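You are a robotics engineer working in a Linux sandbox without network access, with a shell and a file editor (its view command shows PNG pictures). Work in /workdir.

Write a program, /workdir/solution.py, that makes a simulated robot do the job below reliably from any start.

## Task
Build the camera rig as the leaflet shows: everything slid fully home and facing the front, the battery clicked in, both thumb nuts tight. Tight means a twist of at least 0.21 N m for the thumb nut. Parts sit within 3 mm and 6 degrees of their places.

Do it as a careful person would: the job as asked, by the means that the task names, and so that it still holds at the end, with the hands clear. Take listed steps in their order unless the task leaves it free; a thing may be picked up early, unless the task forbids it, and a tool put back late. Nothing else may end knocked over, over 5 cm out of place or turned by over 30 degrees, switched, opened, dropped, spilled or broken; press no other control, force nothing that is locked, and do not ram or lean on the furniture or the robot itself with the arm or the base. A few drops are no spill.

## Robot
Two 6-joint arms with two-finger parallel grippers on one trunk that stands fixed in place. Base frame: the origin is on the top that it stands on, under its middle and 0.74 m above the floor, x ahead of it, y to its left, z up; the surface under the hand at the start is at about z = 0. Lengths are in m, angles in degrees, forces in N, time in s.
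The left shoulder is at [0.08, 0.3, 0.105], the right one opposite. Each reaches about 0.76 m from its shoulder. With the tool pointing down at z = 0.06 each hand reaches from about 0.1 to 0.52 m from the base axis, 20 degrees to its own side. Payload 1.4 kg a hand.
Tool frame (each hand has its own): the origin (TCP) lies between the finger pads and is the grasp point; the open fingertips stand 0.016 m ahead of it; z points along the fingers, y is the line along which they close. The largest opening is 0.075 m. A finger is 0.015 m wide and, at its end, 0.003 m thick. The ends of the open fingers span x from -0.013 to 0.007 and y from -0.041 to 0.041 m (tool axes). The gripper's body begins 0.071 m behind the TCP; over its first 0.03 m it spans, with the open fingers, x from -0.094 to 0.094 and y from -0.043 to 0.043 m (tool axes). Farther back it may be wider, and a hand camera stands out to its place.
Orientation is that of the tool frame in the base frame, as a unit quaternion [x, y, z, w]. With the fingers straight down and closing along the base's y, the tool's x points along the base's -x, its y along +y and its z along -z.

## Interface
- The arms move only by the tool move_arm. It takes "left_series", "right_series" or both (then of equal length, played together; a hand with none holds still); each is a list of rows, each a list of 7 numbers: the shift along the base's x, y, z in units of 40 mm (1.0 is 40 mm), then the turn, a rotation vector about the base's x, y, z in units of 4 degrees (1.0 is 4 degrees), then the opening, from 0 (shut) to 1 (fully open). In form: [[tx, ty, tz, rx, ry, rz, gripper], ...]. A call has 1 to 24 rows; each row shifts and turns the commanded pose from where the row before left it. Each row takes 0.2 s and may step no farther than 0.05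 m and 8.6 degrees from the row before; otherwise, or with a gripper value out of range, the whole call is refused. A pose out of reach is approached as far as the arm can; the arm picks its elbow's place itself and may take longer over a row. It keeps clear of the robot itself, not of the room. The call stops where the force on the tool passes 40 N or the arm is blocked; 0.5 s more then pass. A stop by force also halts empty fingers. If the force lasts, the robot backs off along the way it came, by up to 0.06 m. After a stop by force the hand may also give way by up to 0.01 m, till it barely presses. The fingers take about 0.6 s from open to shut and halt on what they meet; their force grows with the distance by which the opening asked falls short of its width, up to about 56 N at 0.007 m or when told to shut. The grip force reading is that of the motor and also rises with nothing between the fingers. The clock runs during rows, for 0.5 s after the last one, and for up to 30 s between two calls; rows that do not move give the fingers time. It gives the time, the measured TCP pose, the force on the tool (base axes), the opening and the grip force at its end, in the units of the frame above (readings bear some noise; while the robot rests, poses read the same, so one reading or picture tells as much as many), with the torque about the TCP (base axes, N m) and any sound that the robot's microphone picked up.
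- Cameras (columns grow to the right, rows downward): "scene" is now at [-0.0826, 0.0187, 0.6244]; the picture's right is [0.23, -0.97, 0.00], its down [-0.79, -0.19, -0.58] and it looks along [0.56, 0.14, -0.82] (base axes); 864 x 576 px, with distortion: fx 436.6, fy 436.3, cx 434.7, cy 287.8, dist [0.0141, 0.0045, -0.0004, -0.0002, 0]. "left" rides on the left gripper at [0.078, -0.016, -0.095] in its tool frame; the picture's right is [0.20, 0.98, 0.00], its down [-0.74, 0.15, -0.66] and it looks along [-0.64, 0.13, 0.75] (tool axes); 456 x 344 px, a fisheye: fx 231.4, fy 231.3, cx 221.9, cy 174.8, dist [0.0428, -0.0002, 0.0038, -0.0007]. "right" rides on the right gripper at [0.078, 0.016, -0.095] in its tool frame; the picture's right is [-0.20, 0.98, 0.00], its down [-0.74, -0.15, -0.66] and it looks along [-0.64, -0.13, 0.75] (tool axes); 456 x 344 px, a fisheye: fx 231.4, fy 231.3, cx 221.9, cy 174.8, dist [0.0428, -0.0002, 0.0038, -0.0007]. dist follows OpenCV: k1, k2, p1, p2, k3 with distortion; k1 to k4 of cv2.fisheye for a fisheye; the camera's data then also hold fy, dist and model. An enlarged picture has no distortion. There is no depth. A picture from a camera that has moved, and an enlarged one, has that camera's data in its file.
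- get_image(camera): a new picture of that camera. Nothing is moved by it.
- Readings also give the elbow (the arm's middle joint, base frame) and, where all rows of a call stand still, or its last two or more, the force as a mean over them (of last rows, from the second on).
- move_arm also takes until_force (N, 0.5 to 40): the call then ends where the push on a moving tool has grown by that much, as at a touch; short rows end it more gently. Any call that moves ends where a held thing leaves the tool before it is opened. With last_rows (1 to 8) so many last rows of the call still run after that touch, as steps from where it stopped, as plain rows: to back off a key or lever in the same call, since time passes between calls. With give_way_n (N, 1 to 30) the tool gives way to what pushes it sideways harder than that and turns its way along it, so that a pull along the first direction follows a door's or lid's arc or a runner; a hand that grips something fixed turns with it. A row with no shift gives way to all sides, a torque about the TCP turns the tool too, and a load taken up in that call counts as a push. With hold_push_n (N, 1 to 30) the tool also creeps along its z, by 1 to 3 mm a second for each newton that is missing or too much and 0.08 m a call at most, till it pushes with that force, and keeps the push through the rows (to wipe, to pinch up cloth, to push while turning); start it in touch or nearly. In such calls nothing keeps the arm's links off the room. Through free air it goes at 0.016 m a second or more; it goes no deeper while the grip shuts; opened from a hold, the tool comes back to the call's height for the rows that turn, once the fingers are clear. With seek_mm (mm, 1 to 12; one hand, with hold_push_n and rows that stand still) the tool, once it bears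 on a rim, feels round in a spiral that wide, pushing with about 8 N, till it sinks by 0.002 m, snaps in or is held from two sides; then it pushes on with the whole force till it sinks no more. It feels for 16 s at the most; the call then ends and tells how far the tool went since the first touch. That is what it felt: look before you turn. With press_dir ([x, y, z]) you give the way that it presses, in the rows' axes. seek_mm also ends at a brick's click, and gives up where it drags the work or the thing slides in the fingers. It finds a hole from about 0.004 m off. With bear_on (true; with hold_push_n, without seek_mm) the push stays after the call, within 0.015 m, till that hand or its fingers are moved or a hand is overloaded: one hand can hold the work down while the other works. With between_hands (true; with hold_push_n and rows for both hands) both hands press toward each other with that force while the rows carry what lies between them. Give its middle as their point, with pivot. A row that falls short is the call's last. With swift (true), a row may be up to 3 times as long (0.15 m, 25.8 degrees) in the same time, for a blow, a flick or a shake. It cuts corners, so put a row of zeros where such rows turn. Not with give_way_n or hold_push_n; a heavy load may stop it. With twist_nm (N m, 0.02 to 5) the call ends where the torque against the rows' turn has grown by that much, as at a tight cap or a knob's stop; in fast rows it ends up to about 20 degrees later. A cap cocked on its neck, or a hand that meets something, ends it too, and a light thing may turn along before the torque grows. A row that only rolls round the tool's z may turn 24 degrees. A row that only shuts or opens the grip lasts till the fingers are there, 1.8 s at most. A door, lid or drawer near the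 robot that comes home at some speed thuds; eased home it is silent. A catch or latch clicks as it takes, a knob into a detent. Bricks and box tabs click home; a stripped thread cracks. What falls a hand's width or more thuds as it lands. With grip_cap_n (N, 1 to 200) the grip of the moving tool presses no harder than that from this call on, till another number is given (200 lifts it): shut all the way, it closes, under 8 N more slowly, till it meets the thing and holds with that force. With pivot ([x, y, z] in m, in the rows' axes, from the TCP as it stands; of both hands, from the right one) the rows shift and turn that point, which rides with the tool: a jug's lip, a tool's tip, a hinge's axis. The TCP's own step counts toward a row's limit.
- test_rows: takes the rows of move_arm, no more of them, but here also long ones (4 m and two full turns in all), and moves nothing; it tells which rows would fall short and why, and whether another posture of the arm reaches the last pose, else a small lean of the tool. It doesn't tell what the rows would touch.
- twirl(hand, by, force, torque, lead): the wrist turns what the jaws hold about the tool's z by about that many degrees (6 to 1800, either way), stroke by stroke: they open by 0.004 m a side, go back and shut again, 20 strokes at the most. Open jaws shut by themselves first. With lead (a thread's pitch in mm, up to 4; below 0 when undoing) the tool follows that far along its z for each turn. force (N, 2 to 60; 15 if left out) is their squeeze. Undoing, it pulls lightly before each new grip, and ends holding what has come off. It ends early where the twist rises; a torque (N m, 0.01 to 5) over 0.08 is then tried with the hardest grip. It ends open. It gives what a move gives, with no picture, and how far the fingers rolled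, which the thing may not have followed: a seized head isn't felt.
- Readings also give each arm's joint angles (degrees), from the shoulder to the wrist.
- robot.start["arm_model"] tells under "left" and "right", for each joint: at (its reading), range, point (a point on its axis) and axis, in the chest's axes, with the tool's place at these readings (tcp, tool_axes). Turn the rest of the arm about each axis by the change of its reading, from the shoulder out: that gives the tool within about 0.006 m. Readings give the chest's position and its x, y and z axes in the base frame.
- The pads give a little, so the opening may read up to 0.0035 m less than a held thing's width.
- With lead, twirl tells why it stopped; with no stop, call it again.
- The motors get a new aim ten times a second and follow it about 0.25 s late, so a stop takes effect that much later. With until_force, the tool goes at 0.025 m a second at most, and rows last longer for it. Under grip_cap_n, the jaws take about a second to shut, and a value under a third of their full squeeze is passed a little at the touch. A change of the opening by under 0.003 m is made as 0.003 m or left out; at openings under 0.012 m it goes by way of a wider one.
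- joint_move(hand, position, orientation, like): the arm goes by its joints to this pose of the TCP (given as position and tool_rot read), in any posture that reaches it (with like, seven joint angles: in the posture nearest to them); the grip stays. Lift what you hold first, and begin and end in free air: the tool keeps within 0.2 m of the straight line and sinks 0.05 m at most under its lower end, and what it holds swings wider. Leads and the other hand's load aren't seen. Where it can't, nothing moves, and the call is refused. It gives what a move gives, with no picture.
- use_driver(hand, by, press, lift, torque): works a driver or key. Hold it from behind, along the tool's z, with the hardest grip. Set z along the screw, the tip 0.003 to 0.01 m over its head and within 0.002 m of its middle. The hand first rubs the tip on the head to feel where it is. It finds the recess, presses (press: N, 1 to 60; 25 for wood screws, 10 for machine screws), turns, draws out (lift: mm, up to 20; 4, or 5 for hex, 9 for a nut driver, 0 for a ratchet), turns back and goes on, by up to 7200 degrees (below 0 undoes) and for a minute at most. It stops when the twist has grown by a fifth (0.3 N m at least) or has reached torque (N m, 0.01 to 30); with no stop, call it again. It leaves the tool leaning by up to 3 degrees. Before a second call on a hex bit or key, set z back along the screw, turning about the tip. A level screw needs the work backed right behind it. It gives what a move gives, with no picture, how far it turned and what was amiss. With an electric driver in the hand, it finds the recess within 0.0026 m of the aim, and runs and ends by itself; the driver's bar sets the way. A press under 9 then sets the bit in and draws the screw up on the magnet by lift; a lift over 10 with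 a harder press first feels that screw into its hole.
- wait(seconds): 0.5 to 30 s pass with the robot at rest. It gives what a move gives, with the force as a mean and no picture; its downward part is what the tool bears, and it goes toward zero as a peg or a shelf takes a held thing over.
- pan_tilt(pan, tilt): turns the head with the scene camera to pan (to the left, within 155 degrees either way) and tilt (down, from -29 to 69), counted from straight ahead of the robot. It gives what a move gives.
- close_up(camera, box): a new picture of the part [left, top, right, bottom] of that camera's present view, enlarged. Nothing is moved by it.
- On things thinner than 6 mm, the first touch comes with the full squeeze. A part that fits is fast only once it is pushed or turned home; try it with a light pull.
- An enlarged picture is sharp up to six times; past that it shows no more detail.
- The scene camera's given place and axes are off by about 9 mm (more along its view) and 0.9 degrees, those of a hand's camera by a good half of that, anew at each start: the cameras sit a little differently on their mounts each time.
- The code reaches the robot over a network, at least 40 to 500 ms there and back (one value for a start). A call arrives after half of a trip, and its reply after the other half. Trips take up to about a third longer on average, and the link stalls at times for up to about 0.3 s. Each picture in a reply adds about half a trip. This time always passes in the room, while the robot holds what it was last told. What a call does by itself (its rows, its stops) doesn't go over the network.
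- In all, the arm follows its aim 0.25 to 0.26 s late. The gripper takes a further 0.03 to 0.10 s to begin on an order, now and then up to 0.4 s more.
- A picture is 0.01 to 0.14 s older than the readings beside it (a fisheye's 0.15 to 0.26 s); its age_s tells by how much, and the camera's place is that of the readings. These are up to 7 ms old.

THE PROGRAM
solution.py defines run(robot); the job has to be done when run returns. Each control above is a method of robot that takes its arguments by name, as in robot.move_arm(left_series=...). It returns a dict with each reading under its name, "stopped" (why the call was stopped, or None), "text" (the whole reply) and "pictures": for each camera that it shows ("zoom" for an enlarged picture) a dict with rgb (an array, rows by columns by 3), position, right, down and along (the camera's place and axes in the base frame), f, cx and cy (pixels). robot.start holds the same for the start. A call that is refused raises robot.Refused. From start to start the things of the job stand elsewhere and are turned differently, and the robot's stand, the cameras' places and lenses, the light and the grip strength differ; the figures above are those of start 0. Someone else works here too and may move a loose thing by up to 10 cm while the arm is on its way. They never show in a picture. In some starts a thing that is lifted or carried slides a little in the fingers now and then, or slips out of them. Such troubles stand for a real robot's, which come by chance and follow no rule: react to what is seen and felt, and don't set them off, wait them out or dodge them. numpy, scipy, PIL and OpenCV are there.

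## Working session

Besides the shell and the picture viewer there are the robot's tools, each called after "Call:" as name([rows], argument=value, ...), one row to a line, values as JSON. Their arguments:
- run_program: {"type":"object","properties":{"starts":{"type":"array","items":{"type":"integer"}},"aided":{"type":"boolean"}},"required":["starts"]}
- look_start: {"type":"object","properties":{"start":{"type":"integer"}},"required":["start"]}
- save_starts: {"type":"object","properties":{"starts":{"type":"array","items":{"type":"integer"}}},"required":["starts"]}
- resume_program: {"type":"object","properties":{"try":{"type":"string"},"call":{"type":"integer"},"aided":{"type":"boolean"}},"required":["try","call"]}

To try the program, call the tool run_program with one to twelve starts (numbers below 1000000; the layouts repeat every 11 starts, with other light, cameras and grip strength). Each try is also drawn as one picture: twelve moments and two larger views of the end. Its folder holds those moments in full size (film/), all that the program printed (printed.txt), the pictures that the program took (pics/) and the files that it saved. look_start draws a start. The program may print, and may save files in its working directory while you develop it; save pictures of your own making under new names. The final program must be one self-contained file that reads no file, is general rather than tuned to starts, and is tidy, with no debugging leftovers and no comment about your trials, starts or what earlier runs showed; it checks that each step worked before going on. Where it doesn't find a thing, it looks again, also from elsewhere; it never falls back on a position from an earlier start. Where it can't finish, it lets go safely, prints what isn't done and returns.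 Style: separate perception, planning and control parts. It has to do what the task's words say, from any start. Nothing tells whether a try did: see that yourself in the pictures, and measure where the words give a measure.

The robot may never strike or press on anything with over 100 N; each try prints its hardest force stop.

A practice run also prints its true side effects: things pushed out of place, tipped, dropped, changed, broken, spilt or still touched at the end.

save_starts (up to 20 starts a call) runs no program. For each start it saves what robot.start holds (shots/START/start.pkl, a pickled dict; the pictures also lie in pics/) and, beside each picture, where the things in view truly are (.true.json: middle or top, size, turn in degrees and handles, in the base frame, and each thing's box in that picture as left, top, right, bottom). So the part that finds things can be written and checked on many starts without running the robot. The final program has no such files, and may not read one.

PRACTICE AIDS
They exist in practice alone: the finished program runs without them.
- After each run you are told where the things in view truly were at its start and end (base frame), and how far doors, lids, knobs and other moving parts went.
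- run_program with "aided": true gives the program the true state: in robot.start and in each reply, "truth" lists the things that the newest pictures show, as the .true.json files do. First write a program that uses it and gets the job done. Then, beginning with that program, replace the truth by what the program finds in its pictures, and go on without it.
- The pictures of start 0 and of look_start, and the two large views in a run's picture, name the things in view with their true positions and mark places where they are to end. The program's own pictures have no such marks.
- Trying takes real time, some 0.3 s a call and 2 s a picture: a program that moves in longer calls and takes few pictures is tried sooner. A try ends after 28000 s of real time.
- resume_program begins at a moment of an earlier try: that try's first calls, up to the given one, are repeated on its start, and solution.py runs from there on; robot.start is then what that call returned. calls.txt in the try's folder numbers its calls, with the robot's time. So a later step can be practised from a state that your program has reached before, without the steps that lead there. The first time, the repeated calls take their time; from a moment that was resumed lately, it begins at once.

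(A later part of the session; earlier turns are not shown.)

```bash
cd /workdir; cat src/i_control.py; cat src/g_paths.py
```

```text
# =====================================================================================
# Control: moving a soft arm with friction in its joints
# =====================================================================================

class Trouble(Exception):
    """A step did not work; it may be tried anew."""


class Driver:
    """Moves one arm. Postures are those that the joints should read; the commands lie beyond them.

    A small filter learns how far the robot's own aim lies from the reckoned one, the sag and the friction.
    """

    FRICTION = np.array([0.25, 0.45, 0.55, 0.43, 0.4, 0.38]) * DEG
    SCATTER = np.array([0.12, 0.18, 0.18, 0.18, 0.12, 0.14]) * DEG
    AIM_DOUBT = np.diag(np.concatenate([spread_of(2.5, 0.5), np.zeros(12)]) ** 2)
    ROWS = 24

    def __init__(self, world, arm):
        self.world, self.robot, self.arm, self.kinematics = world, world.robot, arm, arm.kinematics
        self.command, self.opening, self.squeeze = arm.q.copy(), WIDEST, None
        self.lean, self.sag, self.friction = np.zeros(6), np.zeros(6), self.FRICTION.copy()
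        self.doubt = self.AIM_DOUBT + np.diag(np.concatenate([np.zeros(6), self.SCATTER, 0.2 * self.FRICTION]) ** 2)
        self.force, self.moment, self.heard = np.zeros(3), np.zeros(3), ""

    def waypoints(self, commands):
        """Commanded postures, with more between those that are too far apart for one row."""
        found = [self.command]
        for q in np.clip(commands, self.kinematics.low + 0.3 * DEG, self.kinematics.high - 0.3 * DEG):
            distance, angle = pose_gap(*self.kinematics.tool(np.array([found[-1], q])))
            found += list(np.linspace(found[-1], q, int(max(distance / 0.045, angle / (7.5 * DEG))) + 2)[1:])
        return found[1:]

    def rows(self, commands):
        tools = self.kinematics.tool(np.array([self.command, *commands]))
        return np.array([[*(T[:3, 3] - before[:3, 3]) / 0.04, *rotvec(T[:3, :3] @ before[:3, :3].T) / (4 * DEG),
                          self.opening / WIDEST] for before, T in zip(tools, tools[1:])]).tolist()

    def has_lost_load(self, look):
        """Fingers that are shut feel whether their load is there; where they only cradle it, that takes a look."""
        load = self.arm.load
        if load is None or not load.grasp.fills(self.arm.width):
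            return load is not None
        return look and self.opening > 0 and not self.world.look_at(self.arm.camera, load).good

    def send(self, commands, **options):
        """Plays commanded postures. It goes on after a stop for a lost load if the load is still there."""
        hand = self.arm.hand
        while commands:
            commands = self.waypoints(commands)
            played, commands = commands[:self.ROWS], commands[self.ROWS:]
            reply = self.robot.move_arm(**{hand + "_series": self.rows(played)}, **options)
            self.world.read(reply)
            self.command, stop = played[-1], reply["stopped"] or ""
            self.force, self.moment = np.array(reply[hand + "_contact_force"]), np.array(reply[hand + "_ft_torque"])
            self.heard += "".join(line for line in reply["text"].split("\n") if line.startswith("heard"))
            alarm = re.search(r"row (\d+).*left the tool", stop)
            if stop or "out of reach" in reply["text"]:
                self.command = self.arm.q.copy()
                self.doubt += 2 * self.AIM_DOUBT
                if alarm:
                    commands = played[int(alarm[1]):] + commands
                elif stop or commands:
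                    self.lean = np.zeros(6)
                    raise Trouble(f"the {hand} arm was stopped: {stop or 'out of reach'}")
            if self.has_lost_load(bool(alarm)):
                raise Trouble(f"the {self.arm.load.kind} has slipped")

    def give(self, q, force, point):
        """How far the commands must lie beyond a posture for the hand to exert a force at a point of the tool."""
        q = q + self.arm.links.bends(q)
        lever = self.kinematics.tool(q)[:3, :3] @ point
        return self.kinematics.jacobian(q).T @ np.concatenate([force, np.cross(lever, force)]) / Kinematics.STIFFNESS

    def bearing(self, q):
        """The part of the command that carries the load."""
        load = self.arm.load
        if load is None:
            return self.sag
        return self.sag + self.give(q, 9.81 * HANDLINGS[load.kind].mass * Z, apply(load.local, load.model.centre))

    def commands(self, postures):
        found, before = [], self.arm.q
        for q in postures:
            self.lean = np.clip(self.lean + (q - before) / (0.15 * DEG), -1, 1)
            found.append(q + self.lean * self.friction + self.bearing(q))
            before = q
        return found

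    def learn(self, start):
        """Takes in where the joints have come to rest in free air."""
        q, axes = self.arm.q, np.eye(6)
        axes[3:, 3:] = self.kinematics.tool(q)[:3, :3]
        slopes = np.hstack([np.linalg.solve(self.kinematics.jacobian(q), axes), np.eye(6), np.diag(self.lean)])
        sliding = (np.abs(self.lean) > 0.99) & (np.abs(q - start) > 0.1 * DEG)
        noise = np.diag(np.where(sliding, self.SCATTER, self.friction) ** 2)
        miss = self.command - self.lean * self.friction - self.bearing(q) - q
        if miss @ np.linalg.solve(slopes @ self.doubt @ slopes.T + noise, miss) > 40:
            self.doubt += self.AIM_DOUBT
        gain = self.doubt @ slopes.T @ np.linalg.inv(slopes @ self.doubt @ slopes.T + noise)
        step = gain @ miss
        self.doubt -= gain @ slopes @ self.doubt
        self.command = self.command - slopes[:, :6] @ step[:6]
        self.sag, self.friction = self.sag + step[6:12], self.friction + step[12:]

    def forget(self, travel):
        """The sag that was learnt in one place holds less in the next."""
        keep = np.ones(18)
        keep[6:12] = math.exp(-travel / 0.12 - 0.05)
        self.sag = self.sag * keep[6:12]
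        self.doubt = self.doubt * np.outer(keep, keep) + np.diag((1 - keep ** 2) * np.tile(1.3 * self.SCATTER, 3) ** 2)

    def follow(self, postures, free=True):
        """Passes through postures, one a row; free tells that nothing is touched at the end."""
        start = self.arm.q
        if free:
            self.forget(stride(start, postures[-1]))
        commands = self.commands(postures)
        self.send(commands + commands[-1:])
        distance, angle = pose_gap(*self.kinematics.tool(np.array([postures[-1], self.arm.q])))
        if free and (distance > 0.025 or angle > 7 * DEG):
            self.doubt += 4 * self.AIM_DOUBT
            self.retreat(np.array([start, *postures]))
            raise Trouble(f"the {self.arm.hand} arm has met something")
        if free:
            self.learn(start)

    def retreat(self, way):
        """Takes the force off and goes back a little along a way on which the arm was held up."""
        way = way[stride(way, self.arm.q).argmin()::-1]
        self.relax()
        self.follow(list(way[:1 + np.cumprod(stride(way, way[0]) < 0.04).sum()]), free=False)

    def home_in(self, goal, onward, miss, tolerance, attempts=8):
        """Comes up to a posture till miss() is small, each joint from the side that it will go on from."""
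        run_up = np.where(onward < goal, -1, 1) * np.maximum(np.abs(onward - goal), 0.3 * DEG)
        for attempt in range(attempts):
            self.follow([goal - share * run_up for share in (0.7, 1, 1, 0.6, 0.3, 0.1, 0)], free=False)
            self.sag = self.sag + (0.8 if attempt < 2 else 0.55) * np.clip(goal - self.arm.q, -DEG, DEG)
            if miss() < tolerance * (1 + 0.1 * attempt):
                break

    def carry_on(self, changes):
        """Shifts the present command by some changes of posture, one a row."""
        commands = list(self.command + changes)
        self.send(commands + commands[-1:])

    def press(self, postures, force, point, ramp=2):
        """Passes through postures while the hand exerts a force (base axes) at a point of the tool."""
        postures = [postures[0]] * (ramp - 1) + list(postures)
        commands = [command + min(1, (i + 1) / ramp) * self.give(q, force, point)
                    for i, (q, command) in enumerate(zip(postures, self.commands(postures)))]
        self.send(commands + commands[-1:])

    def bear_down(self, force, point):
        """Builds up a strong force for a moment. The arm yields so far under it that the call may be stopped."""
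        q = self.arm.q
        give, easy = self.give(q, force, point), q + self.bearing(q)
        gentle = min(0.7, 0.08 / pose_gap(*self.kinematics.tool(np.array([q, q + give])))[0])
        try:
            self.send([easy + share * give for share in (*np.linspace(0, gentle, 5)[1:], gentle, 1, 1, gentle, gentle / 2, 0, 0)])
        except Trouble:
            self.relax()

    def relax(self, rows=2):
        """Takes the force off where the hand stands."""
        self.lean = np.zeros(6)
        easy = self.arm.q + self.bearing(self.arm.q)
        self.send([*np.linspace(self.command, easy, rows)[1:], easy])

    def posture(self, T):
        q, room = self.arm.posture_for(T)
        if np.min(room) < 0:
            raise Trouble(f"a pose is out of the {self.arm.hand} arm's reach")
        return q

    def first_free(self, tools):
        """The posture for the first of some tool poses that is within reach and has room, or else for the last."""
        q, room = self.arm.posture_for(np.array(tools))
        fitting = np.flatnonzero((room > 2 * DEG) & (self.space().clearance(q) > 5 * MM))
        return q[fitting[0]] if len(fitting) else self.posture(tools[-1])

    def postures_near(self, tools):
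        """Postures for tool poses, kept within the joints' ranges."""
        q = self.arm.posture_for(np.array(tools))[0]
        return list(np.clip(q, self.kinematics.low + DEG, self.kinematics.high - DEG))

    def line(self, goal, step=8 * MM):
        """Postures along the straight way to a true tool pose."""
        start = self.arm.tool.pose()
        distance, angle = pose_gap(start, goal)
        count = int(max(distance, 0.15 * angle) / step) + 1
        return self.posture(np.array([blend(start, goal, (i + 1) / count) for i in range(count)]))

    def glide(self, goal, step=8 * MM, free=True):
        self.follow(self.line(goal, step), free)

    def withdraw(self, offset):
        """Shifts the hand (base axes); where a joint is at its end, the hand leans instead."""
        postures, start = [self.arm.q], self.kinematics.tool(self.arm.q)
        for share in np.linspace(0, 1, int(np.linalg.norm(offset) / (6 * MM)) + 2)[1:]:
            postures.append(self.kinematics.nearest(pose(share * offset) @ start, postures[-1]))
        self.follow(postures[1:], free=False)

    def space(self):
        load = self.arm.load
        return Space(self.arm, self.world.obstacles(self.arm), self.world.wall,
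                     self.opening if load is None else self.arm.width, None if load is None else (load.model, load.local))

    def way_to(self, goal, demands):
        """A way to a posture that keeps the first gap and height of some that it can."""
        space = self.space()
        demands = demands or [(0.025, 0.11)] * (self.arm.load is None) + [(0.025, 0.0), (0.01, 0.0)]
        return next(filter(None, (Router(space, self.arm.q, goal, *demand).find() for demand in demands)), None)

    def travel(self, goal, demands=()):
        """Goes through free space to a posture, the slower the nearer it is to something."""
        space, way = self.space(), self.way_to(goal, demands)
        if way is None:
            raise Trouble(f"there is no free way for the {self.arm.hand} arm")
        postures = []
        for a, b in zip(way, way[1:]):
            fine = between(a, b, 4 * MM)
            along = stride(a, fine)
            pace = np.clip(4 * MM + 0.7 * space.clearance(fine), 6 * MM, 0.04)
            pace[[0, -1]] = np.minimum(pace[[0, -1]], 0.01)
            pace = np.sqrt((pace ** 2 + 0.012 * np.abs(along[:, None] - along)).min(1))
            times = np.concatenate([[0], np.cumsum(np.diff(along) / pace[1:])])
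            shares = np.interp(np.linspace(0, times[-1], int(times[-1]) + 2)[1:], times, np.linspace(0, 1, len(fine)))
            postures += list(a + shares[:, None] * (b - a))
        self.follow(postures)

    def shut(self, squeeze):
        options = {} if squeeze == self.squeeze else {"grip_cap_n": squeeze}
        self.opening, self.squeeze = 0.0, squeeze
        self.send([self.command] * 3, **options)

    def close_to(self, width):
        """Closes the fingers to a width and no farther. They make no small steps, so they open again for each try."""
        asked, self.squeeze = width - 0.4 * MM, None
        for _ in range(6):
            self.opening = width + 7 * MM
            self.send([self.command] * 2, grip_cap_n=200)
            self.opening = asked
            self.send([self.command] * 3)
            if abs(self.arm.width - width) < 0.22 * MM:
                break
            asked -= np.clip(0.6 * (self.arm.width - width), -0.25 * MM, 0.25 * MM)

    def open(self, opening):
        self.opening = min(opening, WIDEST)
        self.follow([self.arm.q] * 3, free=False)

    def park(self, demands=()):
        """Folds the arm away to its own side."""
        postures = np.array([self.arm.folded(swing) for swing in (110, 125, 95, 140)])
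        if stride(postures, self.arm.q).min() > 0.03:
            self.travel(postures[self.space().clearance(postures).argmax()], demands)


class Drivers(dict):
    """The drivers of both arms."""

    def __init__(self, world):
        super().__init__({arm: Driver(world, arm) for arm in world.arms})

    def use(self, arm):
        """An arm's driver, once the other arm is out of its way."""
        for other, driver in self.items():
            if other is not arm:
                driver.park()
        return self[arm]


# =====================================================================================
# Planning: free space and paths
# =====================================================================================

LEVERS = np.array([0.5, 0.5, 0.42, 0.27, 0.2, 0.14])
FAR = 0.05


def stride(a, b):
    """About how far the hand travels between two postures."""
    return np.linalg.norm((b - a) * LEVERS, axis=-1)


def between(a, b, step):
    return a + np.linspace(0, 1, int(stride(a, b) / step) + 2)[:, None] * (b - a)


def distance_field(model, T):
    """The distance of points from a placed model; it is rough beyond `within`."""
    back = inv(T)

    def distance(points, within):
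        local = apply(back, points)
        found = model.box_distance(local)
        near = found < within
        if near.any():
            found[near] = model.distance(local[near])
        return found

    return distance


class Space:
    """Tells how far an arm, with a given opening and load, stays from everything else."""

    def __init__(self, arm, obstacles, wall, opening, load=None):
        self.arm, self.wall = arm, wall
        self.obstacles = [(distance_field(model, T), apply(T, model.centre), model.radius) for model, T in obstacles]
        parts = [(finger.skin(7 * MM) + side * opening / 2 * Y, 0.0) for side, finger in zip(SIDES, FINGERS)]
        parts.append((PALMS[arm.hand].skin(14 * MM), 4 * MM))
        if load is not None:
            parts.append((apply(load[1], load[0].skin(7 * MM)), 0.0))
        self.points = np.vstack([points for points, _ in parts])
        self.pads = np.concatenate([np.full(len(points), pad) for points, pad in parts])
        self.centres = (self.points.min(1) + self.points.max(1)) / 2
        self.radii = np.linalg.norm(self.points - self.centres[:, None], axis=2).max(1) + self.pads
        counts = (0, 6, 2, 6, 2, 2)
        self.bead_limb = np.repeat(np.arange(6), counts)
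        self.bead_share = np.concatenate([(np.arange(n) + 1) / n for n in counts if n])[:, None]
        self.bead_radii = Kinematics.LIMB_RADII[self.bead_limb] + 5 * MM

    def narrow(self, gaps, tools, centres, distance, padding=1.0):
        """Lowers the gaps to those that the hand and its load leave to a distance field; a plane needs no padding."""
        rough = distance(centres, gaps.max() + self.radii) - self.radii
        postures, groups = np.nonzero(rough < gaps[:, None])
        if len(postures):
            points = self.points[groups] @ tools[postures, :3, :3].transpose(0, 2, 1) + tools[postures, None, :3, 3]
            np.minimum.at(gaps, postures, distance(points, gaps.max() + 4 * MM).min(1) - padding * self.pads[groups])

    def height(self, q):
        """About how far the hand and its load stay above the table."""
        tools = self.arm.true_tool(q)
        return (tools[:, 2, :3] @ self.centres.T - 0.5 * self.radii).min(1) + tools[:, 2, 3]

    def clearance(self, q, far=FAR):
        """The smallest gap in each posture (n, 6), or `far` where it is wider."""
        tools, read = self.arm.true_tool(q), self.arm.kinematics.tool(q)
        centres, read_centres = [self.centres @ T[:, :3, :3].transpose(0, 2, 1) + T[:, None, :3, 3] for T in (tools, read)]
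        limbs = self.arm.kinematics.limbs(q)
        beads = limbs[:, self.bead_limb, 0] * (1 - self.bead_share) + limbs[:, self.bead_limb, 1] * self.bead_share
        everything = np.concatenate([beads, centres], 1).reshape(-1, 3)
        low, high = everything.min(0), everything.max(0)
        fields = [lambda points, _: points[..., 2], lambda points, _: points @ self.wall[:3] + self.wall[3]]
        fields += [field for field, middle, radius in self.obstacles
                   if np.linalg.norm(middle - np.clip(middle, low, high)) < radius + far + 0.06]
        gaps = np.full(len(q), far)
        for distance in fields:
            np.minimum(gaps, (distance(beads, far + 0.06) - self.bead_radii).min(1), out=gaps)
            self.narrow(gaps, tools, centres, distance, distance is not fields[0])
        for zone in KEEP_OUT:
            self.narrow(gaps, read, read_centres, distance_field(zone, np.eye(4)))
        for limb in (0, 1):
            start, along = limbs[:, None, limb, 0], limbs[:, None, limb, 1] - limbs[:, None, limb, 0]
            share = np.clip(((centres - start) * along).sum(2) / (along * along).sum(2), 0, 1)[..., None]
            own = np.linalg.norm(centres - start - share * along, axis=2) - Kinematics.LIMB_RADII[limb]
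            np.minimum(gaps, (own - 0.7 * self.radii).min(1), out=gaps)
        return gaps


class Router:
    """Finds a way between two postures that keeps a gap to everything and a height above the table."""

    def __init__(self, space, start, goal, wanted, height):
        self.space, self.kinematics, self.wanted, self.height = space, space.arm.kinematics, wanted, height
        self.ends = np.array([start, goal])
        self.end_gaps, self.end_heights = space.clearance(self.ends), space.height(self.ends)
        self.outreach = min(0.09, self.kinematics.outreach(self.ends).min() - 0.01)
        self.random = np.random.default_rng(1)

    def allowed(self, q):
        """Whether postures keep the gap and the height; both shrink toward the two ends to what these have."""
        away = stride(q[:, None], self.ends)
        gap = np.minimum(self.wanted, (np.minimum(self.end_gaps, 0.7 * self.end_gaps) - MM + 0.1 * away).min(1))
        height = np.minimum(self.height, (self.end_heights - 0.01 + 0.4 * away).min(1))
        return ((self.space.clearance(q, self.wanted + MM) > gap) & (self.space.height(q) > height)
                & (self.kinematics.outreach(q) > self.outreach))

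    def free(self, a, b):
        return all(self.allowed(between(a, b, step)).all() for step in (0.08, 0.012))

    def stops(self, count, width):
        """Free postures: above and behind both ends, and all round the straight way."""
        tools = self.kinematics.tool(self.ends)[self.random.integers(0, 2, count)]
        up, back = self.random.uniform(0, 0.15, (2, count, 1))
        tools[:, :3, 3] += up * Z - back * tools[:, :3, 2]
        raised = self.kinematics.solve(tools)[0]
        along = self.ends[0] + self.random.uniform(-0.1, 1.1, (count, 1)) * (self.ends[1] - self.ends[0])
        along += width * self.random.uniform(0, 1, (count, 1)) * (self.random.normal(size=(count, 6)) - [0, 0.8, 0, 0, 0, 0])
        q = np.clip(np.vstack([raised, along]), self.kinematics.low + 3 * DEG, self.kinematics.high - 3 * DEG)
        q = q[self.allowed(q)]
        return q[np.argsort(stride(q[:, None], self.ends).sum(1) * self.random.uniform(1, 1.3, len(q)))]

    def find(self):
        if self.free(*self.ends):
            return list(self.ends)
        trees = [[self.ends[0]]], [[self.ends[1]]]
        for width in (0.4, 0.7, 1.0, 1.4):
            for stop in self.stops(25, width):
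                joined = []
                for tree in trees:
                    nearest = sorted(tree[1:], key=lambda way: stride(way[-1], stop))[:2]
                    way = next((way for way in tree[:1] + nearest if self.free(way[-1], stop)), None)
                    if way:
                        tree.append(way + [stop])
                        joined.append(way)
                if len(joined) == 2:
                    return self.shorten(joined[0] + [stop] + joined[1][::-1])
        return None

    def shorten(self, way):
        for i in range(len(way) - 2, 0, -1):
            if self.free(way[i - 1], way[i + 1]):
                del way[i]
        return way
```

```bash
cd /workdir; sed -n 1,330p src/h_grasps.py
```

```text
# =====================================================================================
# Planning: grasps, and the way from where a thing lies to where it belongs
# =====================================================================================

class Pinch(NamedTuple):
    """Two opposite spots of a thing (mm): their middle, their line and distance, and how far the tips pass them.

    A weak pinch only serves to bring a thing nearer.
    For a thin thing that lies flat, `down` points to the table, which the tips skim however they lean.
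    """
    centre: tuple
    axis: np.ndarray
    width: float
    cost: float = 0.0
    over: float = 7.0
    soft: bool = False
    down: np.ndarray = None
    weak: bool = False

    def contact(self):
        """The middle of the pinch in the tool's axes."""
        return np.array([1.75 - 0.45 * self.over, 0, 16 - self.over]) * MM

    def opening(self):
        return min(WIDEST, (self.width + 24) * MM)

    def tool(self, angle, side):
        y, centre = side * self.axis, np.array(self.centre) * MM
        z = rot(self.axis * angle * DEG) @ unit(np.cross(self.axis, Z if abs(self.axis[2]) < 0.9 else X))
        T = pose(centre, np.column_stack([np.cross(y, z), y, z])) @ pose(-self.contact())
        if self.down is None:
            return T
        return pose((self.over * MM - ((apply(T, FINGERS[0].corners) - centre) @ self.down).max()) * self.down) @ T

    def tools(self, step):
        found = np.array([self.tool(angle, side) for angle in np.arange(0, 360, step) for side in SIDES])
        return found if self.down is None else found[found[:, :3, 2] @ self.down > 0.4]


def all_round(axis, *pinches):
    """The same pinches of round spots from the other sides."""
    return [pinch._replace(axis=rot(axis * angle * DEG) @ pinch.axis) for pinch in pinches for angle in range(15, 180, 15)]


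class Grasp(NamedTuple):
    """The tool's pose in a thing's axes. A skewed grasp does not meet the thing's faces squarely."""
    tool: np.ndarray
    pinch: Pinch
    cost: float
    skewed: bool = False

    def pads(self):
        return self.tool @ pose(self.pinch.contact())

    def width(self):
        return self.pinch.width * MM

    def fills(self, opening):
        """Whether fingers that are shut to this opening have the thing between them."""
        give = 0.55 * self.width() if self.pinch.soft else min(8 * MM, 0.7 * self.width())
        return self.width() - give < opening < self.width() + 5 * MM


HAND_VIEW = unit(np.array([-0.6, 0, 0.8]))


def spins(axis, centre, count):
    centre = pose(np.array(centre) * MM)
    return np.array([centre @ turn(axis, 2 * math.pi * i / count) @ inv(centre) for i in range(count)])


def finger_points(opening, step=3 * MM):
    return np.vstack([finger.skin(step).reshape(-1, 3) + side * opening / 2 * Y for side, finger in zip(SIDES, FINGERS)])


def above_table(hand, tools):
    """Whether a hand may be clear of the table in some poses."""
    outline = np.vstack([finger_points(0.03, 0.02), PALMS[hand].corners])
    return (tools[..., 2, :3] @ outline.T).min(-1) + tools[..., 2, 3] > 0


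class Handling:
    """How one kind of thing is taken: its mass, its squeeze, its symmetries, and how it may be put down.

    The spare pinches are for a thing that has tumbled or is hard to reach.
    """

    def __init__(self, kind, mass, squeeze, pinches, spares, symmetries=np.eye(4)[None], rests=(np.eye(3),)):
        self.kind, self.model, self.mass, self.squeeze = kind, MODELS[kind], mass, squeeze
        self.pinches, self.spares, self.symmetries, self.rests = pinches, spares, symmetries, rests
        self.round = unit(rotvec(symmetries[1, :3, :3])) if len(symmetries) > 2 else np.zeros(3)
        self._square = None

    def clears(self, T, points, gap):
        points = apply(T, points)
        points = points[self.model.box_distance(points) < gap * MM]
        return not len(points) or self.model.distance(points).min() > gap * MM

    def admits(self, pinch):
        """A test whether only the pads touch the thing in a grasp, and nothing does on the way in."""
        closed, opened = finger_points((pinch.width + 3) * MM), finger_points(pinch.opening())
        opened = np.vstack([opened - back * Z for back in (0, 0.012, 0.025)])
        palms = np.vstack([palm.skin(14 * MM) for palm in PALMS.values()]).reshape(-1, 3)
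        return lambda square, T: self.clears(square, closed, 0.7) and self.clears(T, opened, 2) and self.clears(T, palms, 6)

    def foreshortening(self, T):
        """The cost of the hand's camera seeing a round thing end on."""
        return 12 * max(0.0, abs(self.round @ T[:3, :3] @ HAND_VIEW) - 0.6)

    def square_grasps(self):
        if self._square is None:
            self._square = []
            for pinch in self.pinches:
                admits, tools = self.admits(pinch), pinch.tools(5 if len(self.pinches) == 1 else 10)
                self._square += [Grasp(T, pinch, pinch.cost + pinch.soft * self.foreshortening(T)) for T in tools if admits(T, T)]
        return self._square

    def skewed_tools(self, pinch, squares, upright):
        """Some grasps turned a little: about the upright, or for a weak pinch so as to lift the hand's camera."""
        middle, pads = pose(np.array(pinch.centre) * MM), pose(pinch.contact())
        if pinch.weak:
            return [(skew, squares @ pads @ turn(Z, skew * DEG) @ inv(pads)) for skew in (0, -12, 12)]
        return [(skew, middle @ turn(upright, skew * DEG) @ inv(middle) @ squares)
                for skew in ((0,) if self.round.any() else (0, -8, 8, -16, 16, -24, 24))]

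    def awkward_grasps(self, arms, T, random):
        """Some skewed, in-between and spare grasps that reach the thing at this pose."""
        found = []
        for pinch in self.pinches + [spare for spare in self.spares if spare.down is None or abs(T[2, :3] @ spare.down) > 0.9]:
            admits, squares = self.admits(pinch), pinch.tools(2 if pinch.weak else 5)
            for skew, tools in self.skewed_tools(pinch, squares, T[2, :3]):
                placed = T @ self.symmetries[:, None] @ tools
                fits = np.any([above_table(arm.hand, placed) & (arm.posture_for(placed, True)[1] > 2.5 * DEG) for arm in arms], (0, 1))
                found += [(Grasp(tool, pinch, pinch.cost + abs(skew) / 12, abs(skew) > 10), square, admits)
                          for tool, square in zip(tools[fits], squares[fits])]
        found.sort(key=lambda option: option[0].cost + 3 * random.uniform())
        return list(itertools.islice((grasp for grasp, square, admits in found if admits(square, grasp.tool)), 700))


LYING = rot(90 * DEG * X)
HANDLINGS = {handling.kind: handling for handling in (
    Handling("camera", 0.23, 56,
             [Pinch((0, -15, 39.5), X, 44.2, over=5), Pinch((0, -32, 39.5), X, 40, 4.0, 4),
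              *[Pinch((side * 38, 16, 60), Y, 40, 1.0, 5) for side in SIDES]],
             [*all_round(Y, Pinch((0, -15, 39.5), X, 44.2, 1.0, 5)),
              *[Pinch((side * 40, 16, z), Y, 40, 1.2, 5) for side in SIDES for z in (20, 40)]]),
    Handling("battery", 0.03, 40,
             [Pinch((0, 0, 37.5), X, 34, over=3), Pinch((0, 0, 37), Y, 16, 0.5, 4), Pinch((0, 0, 21), X, 34, 0.3, 3)],
             [Pinch((0, 0, 21.5), Z, 43, 0.5, 3), Pinch((0, 0, 21), Y, 16, 0.7, 4), Pinch((0, 0, 6), X, 34, 0.5, 3)],
             spins(Z, (0, 0, 0), 2), (np.eye(3), LYING)),
    Handling("hood", 0.03, 40,
             [Pinch((0, 0, 25), X, 56), Pinch((0, 0, 38), X, 56, 0.4, 5), Pinch((0, 0, 12), X, 56, 0.4, 5),
              Pinch((0, 0, 25), Z, 50, 0.2), *[Pinch((side * 26, 0, 38), Y, 30, 1.0, 4) for side in SIDES]],
             [Pinch((0, 0, 48), Y, 30, 1.0, 4), *[Pinch((0, side * 8, 25), X, 56, 0.6, 3) for side in SIDES],
              *[Pinch((0, side * 8, 25), Z, 50, 0.8, 3) for side in SIDES]],
             spins(Y, (0, 0, 25), 2)),
    Handling("grip", 0.05, 56,
             [Pinch((0, 0, 48), X, 29, 0, 9), Pinch((0, 0, 65), X, 29, 0.1, 9), Pinch((0, 0, 89), X, 29, 0.5, 6)],
             [Pinch((0, 0, 15), X, 29, 0.8, 6), Pinch((0, 0, 48), X, 29, 0.5, 4),
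              *[Pinch((0, 0, z), X, 29, 4.5 - 0.6 * over + 0.15 * (z - 88), over, weak=True) for z in (88, 92) for over in (7, 5, 3)]],
             spins(Z, (0, 0, 0), 24)),
    Handling("bar", 0.15, 56,
             [Pinch((0, 11, 7.5), Y, 32, over=1.5), *[Pinch((side * 45, -16, 7.5), X, 31, 0.3, 1.5) for side in SIDES]],
             [Pinch((0, 11, 6), Z, 12, 0.5, 5), Pinch((0, 11, 4), Y, 32, 0.5, 3),
              *[Pinch((side * 45, -16, 4), X, 31, 0.8, 3) for side in SIDES]]),
    Handling("nut", 0.03, 56, [Pinch((0, 0, 11), X, 28.4, over=4)],
             [Pinch((0, 0, 2.5), X, 17, 0.5, 2), Pinch((0, 0, 8.5), X, 28.4, 0.5, 2)], spins(Z, (0, 0, 0), 24)),
    Handling("light", 0.06, 56,
             [Pinch((0, 0, 45), X, 58, 0.2), Pinch((0, 0, 30), X, 58), Pinch((0, 4.3, 52), Y, 18.3, 1.0),
              *[Pinch((side * 25, 0, 48), Y, 27, 1.0, 3) for side in SIDES]],
             [*[Pinch((side * 25, 0, z), Y, 27, 1.0, 3) for side in SIDES for z in (24, 36)],
              *[Pinch((side * 22, 4.3, 37.8), Z, 43.6, 1.0, 3) for side in SIDES], Pinch((0, 1.7, 11.5), X, 22, 1.5, 2)]),
    Handling("microphone", 0.05, 56,
             [Pinch((0, 6.4, 34), X, 27, over=6), Pinch((0, -15, 34), X, 18.2, 0.4, 6),
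              Pinch((0, 27, 34), X, 20.4, 0.6, 6), Pinch((0, -31, 34), X, 18.2, 0.8, 6)],
             all_round(Y, Pinch((0, -17, 34), X, 18.2, 0.6, 4), Pinch((0, 29, 34), X, 20.4, 0.8, 4),
                       Pinch((0, -33, 34), X, 18.2, 1.0, 4))),
    Handling("filter", 0.01, 30,
             [Pinch((0, 0, 54), X, 26, over=4), Pinch((0, 0, 53), Y, 4.2, 0.2, 3)],
             [Pinch((0, 0, 33), X, 50, 0.6, 4), *[Pinch((side * 18, 0, 33), Y, 4.2, 0.5, 4) for side in SIDES],
              *[Pinch((0, 0, z), axis, width, 0.5, 0.2, down=side * Y)
                for side in SIDES for z, axis, width in ((25, X, 50), (52, X, 26), (29, Z, 58))]],
             spins(Z, (0, 0, 0), 2), ()),
    Handling("windshield", 0.005, 20, [Pinch((0, -2, 15.5), X, 31, over=10, soft=True)], [], spins(Y, (0, 0, 15.5), 24)))}


class Joint(NamedTuple):
    """Where a thing belongs on its host (mm), the way that it goes in, and how far from there it first meets it.

    Its tips have to find the host, it takes the forces (N), and the last stretch needs a latch pressed or a thread turned.
    """
    name: str
    kind: str
    host: str
    seat: tuple
    way: np.ndarray
    travel: float
    tips: tuple
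    forces: tuple
    shoe: bool = False
    last_stretch: float = 0.0

    def at(self, short, above=0.0):
        """The thing's pose on its host when it is so far (m) short of its seat."""
        return pose(np.array(self.seat) * MM - short * self.way + above * Z)

    def entry(self, gap):
        travel = self.travel * MM
        return self.at(travel, gap) if self.shoe else self.at(travel + gap)

    def symmetry_toward(self, T):
        """The symmetry that turns a thing with this pose on its host the nearest to its seat."""
        symmetries = HANDLINGS[self.kind].symmetries
        return symmetries[np.trace(T @ symmetries, axis1=1, axis2=2).argmax()]


FOOT = ((0, 0, 0),)
LIGHTLY, FIRMLY = (2.5, 3.5, 4), (3, 6, 9)
JOINTS = (
    Joint("camera", "camera", "stand", (0, -11, 40), Y, 46, ((0, 16, 0),), FIRMLY, shoe=True),
    Joint("battery", "battery", "camera", (27.8, 16, 42), -Z, 27.5, ((-12, 0, 0), (12, 0, 0)), FIRMLY, last_stretch=10),
    Joint("hood", "hood", "camera", (0, -37, 14.5), Y, 16.5, ((0, 14.5, 25),), FIRMLY),
    Joint("left grip", "grip", "stand", (-105, 5, 40), -Z, 124, FOOT, FIRMLY),
    Joint("right grip", "grip", "stand", (105, 5, 40), -Z, 124, FOOT, FIRMLY),
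    Joint("top bar", "bar", "stand", (0, -6, 135), -Z, 29, ((-105, 11, 0), (105, 11, 0)), FIRMLY),
    Joint("left nut", "nut", "stand", (-105, 5, 147), -Z, 17, FOOT, LIGHTLY, last_stretch=7),
    Joint("right nut", "nut", "stand", (105, 5, 147), -Z, 17, FOOT, LIGHTLY, last_stretch=7),
    Joint("light", "light", "bar", (-45, 10.1, 12), Y, 25, ((0, 1.7, 0),), LIGHTLY, shoe=True),
    Joint("microphone", "microphone", "bar", (45, 6.0, 12), Y, 25, ((0, 5.8, 0),), LIGHTLY, shoe=True),
    Joint("filter", "filter", "light", (0, -7.2, 20.3), -Z, 39, ((-18, 0, 0), (18, 0, 0)), LIGHTLY),
    Joint("windshield", "windshield", "microphone", (0, -28, 18.5), Y, 40, ((0, 26, 15.5),), LIGHTLY))


def rest(kind, rotation=None):
    """A thing's pose on the table at the origin, with its middle above that."""
    model, T = MODELS[kind], pose(rotation=rotation)
    corners = apply(T, model.corners)
    lowest = min([apply(T, block.corners)[:, 2].min() for block in model.blocks]
                 + [apply(T, [drum.start, drum.end])[:, 2].min() - drum.radius * np.linalg.norm(np.cross(T[2, :3], drum.axis))
                    for drum in model.drums])
    return shift(*(-(corners.min(0) + corners.max(0))[:2] / 2), -lowest) @ T


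def lift_of(arm, kind, T):
    """The shift that takes a thing off the table: far out it also comes nearer, beside an arm's mount it leaves that."""
    for mount in MOUNTS:
        if mount.box_distance(apply(T, MODELS[kind].corners)).min() < 0.01:
            return 0.025 * Z + 0.03 * unit((T[:3, 3] - mount.centre) * [1, 1, 0])
    out = (T[:3, 3] - arm.kinematics.base) * [1, 1, 0]
    far = 0.0 if kind == "filter" else np.clip((np.linalg.norm(out) - 0.5) / 0.1, 0, 1)
    return (0.03 - 0.015 * far) * Z - 0.02 * far * unit(out)


def comfort(arm, tools):
    """The cost of a series of tool poses (first axis), by the room to the joints' ends and to a locked wrist."""
    q, room = arm.posture_for(tools, rough=True)
    room, locked = room.min(0), np.maximum(0, np.abs(q[..., 4]).max(0) / (25 * DEG) - 2)
    return np.where(room > 2.5 * DEG, 2 * np.maximum(0, 1 - room / (14 * DEG)) ** 2 + locked ** 2, np.inf)


def crowding(gap):
    return 2 * max(0.0, 1 - gap / (10 * MM)) ** 2 if gap > 1.5 * MM else np.inf


class Sites:
    """The costs of some grasps of a thing, for one arm, at some places. Room is checked only on demand."""

    def __init__(self, transfer, arm, paths, way=None):
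        """The thing passes the poses of a path and is let go or taken at the last; without a way it is on the table."""
        self.transfer, self.arm, self.paths, self.way = transfer, arm, paths, way
        self.obstacles = transfer.world.obstacles_when_parked(arm, transfer.ignored)
        variants = transfer.variants
        self.costs = np.full((len(paths),) + variants.shape[:2], np.inf, np.float32)
        self.checked = np.zeros(self.costs.shape, bool)
        upright, above = None, None
        for i, path in enumerate(paths):
            if upright is None or not np.allclose(upright, path[-1, 2]):
                upright, above = path[-1, 2], np.nonzero(above_table(arm.hand, path[-1] @ variants))
            tools = path[[0, -1], None] @ variants[above]
            aside = np.arccos(np.clip(tools[-1, :, :3, 2] @ (-Z if way is None else way), -1, 1))
            self.costs[i][above] = comfort(arm, tools) + transfer.base[above[0]] + aside ** 2 * (0.6 if way is None else 1.0)
        if way is not None:
            self.costs[:, [grasp.skewed or grasp.pinch.weak for grasp in transfer.grasps]] = np.inf
        self.best = self.costs.min(2)

    def check(self, place, grasp):
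        """Makes the cost of the cheapest variant a true one; tells whether it already was."""
        index = place, grasp, self.costs[place, grasp].argmin()
        if self.checked[index]:
            return True
        width, tools = self.transfer.grasps[grasp].width(), self.paths[place] @ self.transfer.variants[index[1:]]
        backing = np.array([tools[-1] @ shift(z=-back) for back in (0, 0.015, 0.03)])
        gap = FAR
        for poses, opening in ((backing, min(width + 12 * MM, WIDEST)), (tools, width)):
            q, room = self.arm.posture_for(poses)
            if gap < MM or room.min() < DEG:
                gap = 0.0
            else:
                gap = min(gap, Space(self.arm, self.obstacles, self.transfer.world.wall, opening).clearance(q, 12 * MM).min())
        risk = self.ill_fame(tools[-1]) if self.way is None else self.brittleness(tools, self.transfer.grasps[grasp])
        self.costs[index] += crowding(gap) + risk
        self.checked[index], self.best[place, grasp] = True, self.costs[place, grasp].min()
        return False

    def ill_fame(self, tool):
        """The cost of a tool pose being like those at which a grasp has failed."""
        gaps = [pose_gap(tool, failed) for arm, failed in self.transfer.world.failed_grasps if arm is self.arm]
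        return sum(1.5 * math.exp(-(distance / 0.012) ** 2 - (angle / (16 * DEG)) ** 2) for distance, angle in gaps)

    def brittleness(self, tools, grasp):
        """The cost of some tool poses getting out of reach if the load swings a little between the pads."""
        pads = pose(grasp.pinch.contact())
        swung = np.array([tools @ pads @ turn(Y, side * 5 * DEG) @ inv(pads) for side in SIDES])
        return 1.2 * np.clip(1 - self.arm.posture_for(swung)[1].min() / (6 * DEG), 0, 1)

    def symmetry(self, place, grasp):
        return self.transfer.handling.symmetries[self.costs[place, grasp].argmin()]

    def hold(self, place, grasp):
        return Hold(self.arm, self.transfer.grasps[grasp], self.symmetry(place, grasp))

    def sound(self, count):
        """Up to so many grasps, spread over all costs, that truly fit at the first place."""
        found = np.flatnonzero(np.isfinite(self.best[0]))
        found = found[np.argsort(self.best[0, found])][::len(found) // (8 * count) + 1]
        for grasp in found:
            while np.isfinite(self.best[0, grasp]) and not self.check(0, grasp):
                pass
```

```bash
cd /workdir; sed -n 330,615p src/h_grasps.py
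```

```text
                pass
        return sorted(found[np.isfinite(self.best[0, found])], key=lambda grasp: self.best[0, grasp])[:count]


class Hold(NamedTuple):
    """An arm's grasp on one of a thing's symmetries."""
    arm: Arm
    grasp: Grasp
    symmetry: np.ndarray

    def tool(self):
        return self.symmetry @ self.grasp.tool


class Leg(NamedTuple):
    """One carry. The thing is picked and brought to a goal, where the other hand may take it, or else to its seat."""
    body: Body
    cost: float
    pick: Hold
    goal: np.ndarray = None
    taker: Hold = None
    seat_symmetry: np.ndarray = None


class Transfer:
    """Finds the cheapest way to carry a thing: put down and taken anew up to twice, or passed from hand to hand."""

    REGRASP, PASS = 2.0, 4.0

    def __init__(self, world, body, grasps=None, awkward=False, ignored=(), shunned=None):
        self.world, self.body, self.handling, self.ignored = world, body, HANDLINGS[body.kind], [body, *ignored]
        self.grasps, self.random = grasps or self.handling.square_grasps(), np.random.default_rng(world.setbacks)
        self.rings = (0.32, 0.5) if awkward else (0.32,)
        if awkward:
            self.grasps = self.grasps + self.handling.awkward_grasps(world.arms, body.pose(), self.random)
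        self.base = np.array([grasp.cost for grasp in self.grasps])
        self.base += min(body.setbacks, 3) * 0.4 * self.random.uniform(size=len(self.grasps))
        self.variants = self.handling.symmetries[None] @ np.array([grasp.tool for grasp in self.grasps])[:, None]
        self.picks, self.stages, self.shunned = self.on_table([body.pose()]), [], shunned

    def on_table(self, poses):
        return [Sites(self, arm, np.array([[pose(lift_of(arm, self.body.kind, T)) @ T, T] for T in poses]))
                for arm in self.world.arms]

    def at_seat(self, joint, host):
        shorts = np.linspace(joint.travel, joint.last_stretch, 2 + int(joint.travel / 25)) * MM
        path = host.pose() @ np.array([joint.entry(0.01)] + [joint.at(short) for short in shorts])
        return [Sites(self, arm, path[None], host.pose()[:3, :3] @ joint.way) for arm in self.world.arms]

    def free_spots(self):
        """Some places among the things where there is room to put one down."""
        world = self.world
        known = ConvexHull(world.on_table).equations
        grid = np.array([(x, y, 0.02) for x in np.arange(-0.2, 0.7, 0.025) for y in np.arange(-0.8, 0.8, 0.025)])
        grid = grid[(grid[:, :2] @ known[:, :2].T + known[:, 2]).max(1) < 0.02]
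        gaps = [other.model.box_distance(apply(inv(other.pose()), grid)) for other in world.bodies if other is not self.body]
        gaps.append(np.linalg.norm(grid, axis=1) - 0.06)
        if self.shunned is not None:
            gaps.append(np.linalg.norm(grid - self.shunned, axis=1) - 0.15)
        gaps = np.min(gaps, axis=0) - self.body.model.radius
        reaches = np.array([np.linalg.norm(grid - arm.kinematics.base, axis=1) for arm in world.arms])
        spots = []
        for stretch in (*[np.abs(reach - ring) for reach in reaches for ring in self.rings], np.abs(reaches.max(0) - 0.3)):
            worth = np.where((gaps > 0.012) & (reaches.min(0) > 0.17), np.minimum(gaps, 0.07) - 0.4 * stretch, -np.inf)
            for _ in range(3):
                if np.isfinite(worth.max()):
                    spots.append(grid[worth.argmax()])
                    worth[np.linalg.norm(grid - spots[-1], axis=1) < 0.08] = -np.inf
        return np.unique(np.array(spots).reshape(-1, 3), axis=0)

    def add_stages(self, rests, height=0.0):
        poses = []
        for rotation in rests:
            T = rest(self.body.kind, rotation)
            yaws = range(0, 1 if abs(T[2, :3] @ self.handling.round) > 0.9 else 360, 15)
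            poses += [flat_pose(x, y, yaw * DEG, height) @ T for x, y, _ in self.free_spots() for yaw in yaws]
        self.stages = self.on_table(poses) if poses else []

    def cheapest(self, ends, stops):
        """The cost and the sites of the best chain by the costs as they stand."""
        onward, resting = [np.array([sites.best.min(0) for sites in ends])], []
        middle = np.array([sites.best for sites in self.stages]) if stops else None
        for _ in range(stops):
            resting.append(middle + onward[-1][:, None])
            onward.append((middle + resting[-1].min((0, 2))[:, None]).min(1) + self.REGRASP)
        totals = np.array([sites.best[0] for sites in self.picks]) + np.array(onward)
        count, arm, grasp = np.unravel_index(totals.argmin(), totals.shape)
        chain = [(self.picks[arm], 0, grasp)]
        for costs in resting[:count][::-1]:
            place = (middle[arm, :, grasp] + costs.min((0, 2))).argmin()
            chain.append((self.stages[arm], place, grasp))
            arm, grasp = np.unravel_index(costs[:, place].argmin(), costs[:, place].shape)
            chain.append((self.stages[arm], place, grasp))
        return totals.min(), chain + [(ends[arm], ends[arm].best[:, grasp].argmin(), grasp)]

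    def search(self, ends, stops):
        for _ in range(1500):
            cost, chain = self.cheapest(ends, stops)
            if not np.isfinite(cost):
                break
            if all([sites.check(place, grasp) for sites, place, grasp in chain]):
                (pick, _, grasp), (sites, place, _) = chain[:2]
                leg = Leg(self.body, cost, pick.hold(0, grasp))
                if sites in self.stages:
                    return leg._replace(goal=sites.paths[place, -1] @ sites.symmetry(place, grasp))
                return leg._replace(seat_symmetry=sites.symmetry(place, grasp))
        return None

    def least(self, ends):
        """The cost of the cheapest single site."""
        while True:
            sites = min(ends, key=lambda sites: sites.best.min())
            place, grasp = np.unravel_index(sites.best.argmin(), sites.best.shape)
            if not np.isfinite(sites.best[place, grasp]) or sites.check(place, grasp):
                return sites.best[place, grasp]

    def from_hand_to_hand(self, seats):
        options = []
        for pick, seat in zip(self.picks, seats[::-1]):
            symmetries = self.handling.symmetries[::len(self.handling.symmetries) // 8 + 1]
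            options += [(pick.best[0, first] + seat.best[0, second] + self.PASS, pick.hold(0, first),
                         Hold(seat.arm, self.grasps[second], symmetry), seat.symmetry(0, second))
                        for first, second, symmetry in itertools.product(pick.sound(80), seat.sound(25), symmetries)
                        if self.grasps[second].pinch.down is None]
        for cost, giver, taker, seat_symmetry in sorted(options, key=lambda option: option[0]):
            goal = meeting_place(self.world, self.body, giver, taker, self.random) if hands_agree(giver, taker) else None
            if goal is not None:
                return Leg(self.body, cost, giver, goal, taker, seat_symmetry)
        return None

    def to_seat(self, joint, host):
        seats = self.at_seat(joint, host)
        leg, bound = self.search(seats, 0), self.least(self.picks) + self.least(seats)
        if np.isfinite(bound) and (leg is None or leg.cost > bound + self.REGRASP + 0.5):
            self.add_stages(self.handling.rests)
            leg = self.search(seats, 2 if self.stages else 0)
        if np.isfinite(bound) and leg is None:
            leg = self.from_hand_to_hand(seats)
        if np.isfinite(bound) and leg is None:
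            self.add_stages(resting_turns(self.body.kind)[:4])
            leg = self.search(seats, 2 if self.stages else 0)
        return leg

    def aside(self):
        self.add_stages(self.handling.rests)
        return self.search(self.stages, 0) if self.stages else None


PASSING_ROOM = 8 * MM


def hands_agree(giver, taker):
    """Whether one hand can come up to a thing and the other leave it without meeting."""
    between_tools = inv(giver.grasp.tool) @ taker.tool()
    if between_tools[2, 2] > 0.5:
        return False
    for holder, comer, T in ((giver, taker, between_tools), (taker, giver, inv(between_tools))):
        opening = min(comer.grasp.width() + PASSING_ROOM, WIDEST)
        points = np.vstack([finger_points(opening, 5 * MM), PALMS[comer.arm.hand].skin(14 * MM).reshape(-1, 3)])
        for back, gap in ((0, 3.5 * MM), (0.025, 8 * MM), (0.05, 0.018)):
            for model, local in holder.arm.hand_pieces(holder.grasp.width()):
                if distance_field(model, local)(apply(T, points - back * Z), gap).min() < gap:
                    return False
    return True


def meeting_place(world, body, giver, taker, random):
    """A pose in free air at which both hands can hold a thing."""
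    places = np.tile(np.eye(4), (5000, 1, 1))
    places[:, :3, :3] = Rotation.from_quat(random.normal(size=(len(places), 4))).as_matrix()
    places[:, :3, 3] = random.uniform((0.15, -0.2, 0.15), (0.45, 0.2, 0.4), (len(places), 3))
    backing = np.array([shift(z=-back) for back in (0, 0.05)])[:, None]
    tools = [places @ giver.grasp.tool @ backing, places @ taker.tool() @ backing]
    costs = comfort(giver.arm, tools[0]) + comfort(taker.arm, tools[1]) + places[:, 2, 3]
    for i in np.argsort(costs)[:min(25, (costs < 1.5).sum())]:
        postures = [hold.arm.posture_for(poses[:, i])[0] for hold, poses in zip((giver, taker), tools)]
        gaps = []
        for hold, q, other, other_q in zip((giver, taker), postures, (taker, giver), postures[::-1]):
            model, local = other.arm.link_piece(other_q[0])
            obstacles = world.things([body]) + [(model, other.arm.true_tool(other_q[0]) @ local)]
            gaps.append(Space(hold.arm, obstacles, world.wall, WIDEST).clearance(q).min())
        if min(gaps) > 0.035:
            return places[i]
    return None


def plan_leg(world, body, joint, host):
    """The next carry toward fitting a thing; it may be that of another thing which is in the way."""
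    tight, transfer = 3.0, Transfer(world, body)
    leg = transfer.to_seat(joint, host) if transfer.least(transfer.picks) < tight else None
    if leg is not None:
        return leg
    transfer = Transfer(world, body, awkward=True)
    cost = transfer.least(transfer.picks)
    if cost > tight:
        others = [other for other in world.loose() if other is not body]
        for other in sorted(others, key=lambda other: np.linalg.norm(other.centre() - body.centre()))[:3]:
            freed = Transfer(world, body, transfer.grasps, ignored=[other])
            if freed.least(freed.picks) + 1 < cost:
                leg = Transfer(world, other, awkward=True, shunned=body.centre()).aside()
                if leg is not None:
                    return leg
    return transfer.to_seat(joint, host)


def plan_regrasp(world, body, joint, host):
    """A hold on a thing that is on its host but not yet home."""
    transfer = Transfer(world, body)
    seats = transfer.at_seat(joint, host)
    if not np.isfinite(transfer.least(seats)):
        return None
    sites = min(seats, key=lambda sites: sites.best.min())
    return sites.hold(0, sites.best[0].argmin())


def plan_set_down(world, arm, any_way, height):
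    """A pose on the table, upright or in any way, so high above which an arm can bring its load as it holds it now."""
    body = arm.load
    transfer = Transfer(world, body, [body.grasp._replace(tool=inv(body.local))])
    transfer.rings = (0.32, 0.5)
    if body.kind == "filter" and not any_way:
        transfer.stages = transfer.on_table([shift(z=height) @ world.the("holder").pose() @ IN_HOLDER])
    else:
        transfer.add_stages(resting_turns(body.kind) if any_way else transfer.handling.rests, height)
    sites = [sites for sites in transfer.stages if sites.arm is arm]
    if not sites or not np.isfinite(transfer.least(sites)):
        return None
    place = sites[0].best[:, 0].argmin()
    return shift(z=-height) @ sites[0].paths[place, -1] @ sites[0].symmetry(place, 0)


FINGERTIP = np.array([1.75, 0, 16]) * MM


def plan_press(world, body, point, onward):
    """An arm, the turn of its tool and a way near straight down, for the shut fingers to press on a point.

    The arm is to yield the least, and the push is to lean a little onward, where the thing is backed.
    """
    turns = [rot(rot(Z * toward * DEG) @ Y * lean * DEG) @ rot(Z * roll * DEG) @ rot(math.pi * Y)
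             for lean in np.arange(0, 50, 2.5) for toward in range(0, 360 if lean else 1, 15) for roll in range(0, 360, 15)]
    tools = np.array([pose(point, rotation) @ pose(-FINGERTIP) for rotation in turns])
    paths = np.array([shift(z=-0.012) @ tools, shift(z=0.012) @ tools])
    options = []
    for arm, slant in itertools.product(world.arms, (0.0, 0.06, 0.12)):
        q = arm.posture_for(tools)[0]
        way = 0.07 * onward + slant * unit((point - arm.kinematics.base) * [1, 1, 0]) - Z
        joints, axes, _ = arm.kinematics.chain(q + arm.links.bends(q))
        gives = 40 * np.cross(axes, point - joints) @ way / Kinematics.STIFFNESS
        gaps = np.linalg.norm((arm.kinematics.tool(q + gives) - arm.kinematics.tool(q))[:, :3, 3], axis=1)
        excess = np.maximum(0, np.maximum(q + gives - arm.kinematics.high, arm.kinematics.low - q - gives)).max(1)
        costs = 0.2 * comfort(arm, paths) + gaps / 0.03 + np.abs(gives[:, 3:]).sum(1) / (30 * DEG) + excess / (2 * DEG) + 15 * slant
        space = Space(arm, world.obstacles_when_parked(arm, [body]), world.wall, 0.0)
        order = np.argsort(costs)[:np.isfinite(costs).sum()]
        free = (i for i in order if space.clearance(q[i:i + 1] + [0, DEG, 0, 0, 0, 0], 0.01)[0] > 5 * MM)
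        options += [(costs[i], arm, tools[i, :3, :3], way) for i in itertools.islice(free, 1)]
    return min(options, key=lambda option: option[0])[1:] if options else None


STROKE_OPENING = 0.046


def plan_stroke(world, nut, axis):
    """An arm, a grasp, and the falling angles about an axis of the longest good stroke round a nut."""
    angles = -np.arange(0, 720, 6) * DEG
    turns = np.array([axis @ turn(Z, angle) for angle in angles[:60]])
    options = []
    for arm in world.arms:
        space = Space(arm, world.obstacles_when_parked(arm, [nut]), world.wall, STROKE_OPENING)
        for grasp in HANDLINGS["nut"].square_grasps():
            lean = math.acos(np.clip(-grasp.tool[2, 2], -1, 1)) / DEG
            if lean > 70 or grasp.tool[0, 1] < 0:
                continue
            q, room = arm.posture_for(np.array([turns, shift(z=-8 * MM) @ turns]) @ grasp.tool)
            fits, gaps = (room.min(0) > 6 * DEG) & (np.abs(q[0, :, 4]) < 65 * DEG), np.full(len(turns), -FAR)
            if fits.any():
                gaps[fits] = space.clearance(q[1, fits], 0.01)
            for gap, penalty in ((2 * MM, 0), (0.5 * MM, 25), (-1.5 * MM, 90)):
                runs, count = ndimage.label(np.tile(gaps > gap, 2))
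                run = max((np.flatnonzero(runs == i + 1) for i in range(count)), key=len, default=[])
                run = run[max(0, len(run) - 26) // 2:][:26]
                if len(run) > 4:
                    options.append((6 * len(run) - 1.5 * lean - penalty, arm, grasp, angles[run]))
    return max(options, key=lambda option: option[0])[1:] if options else None
```

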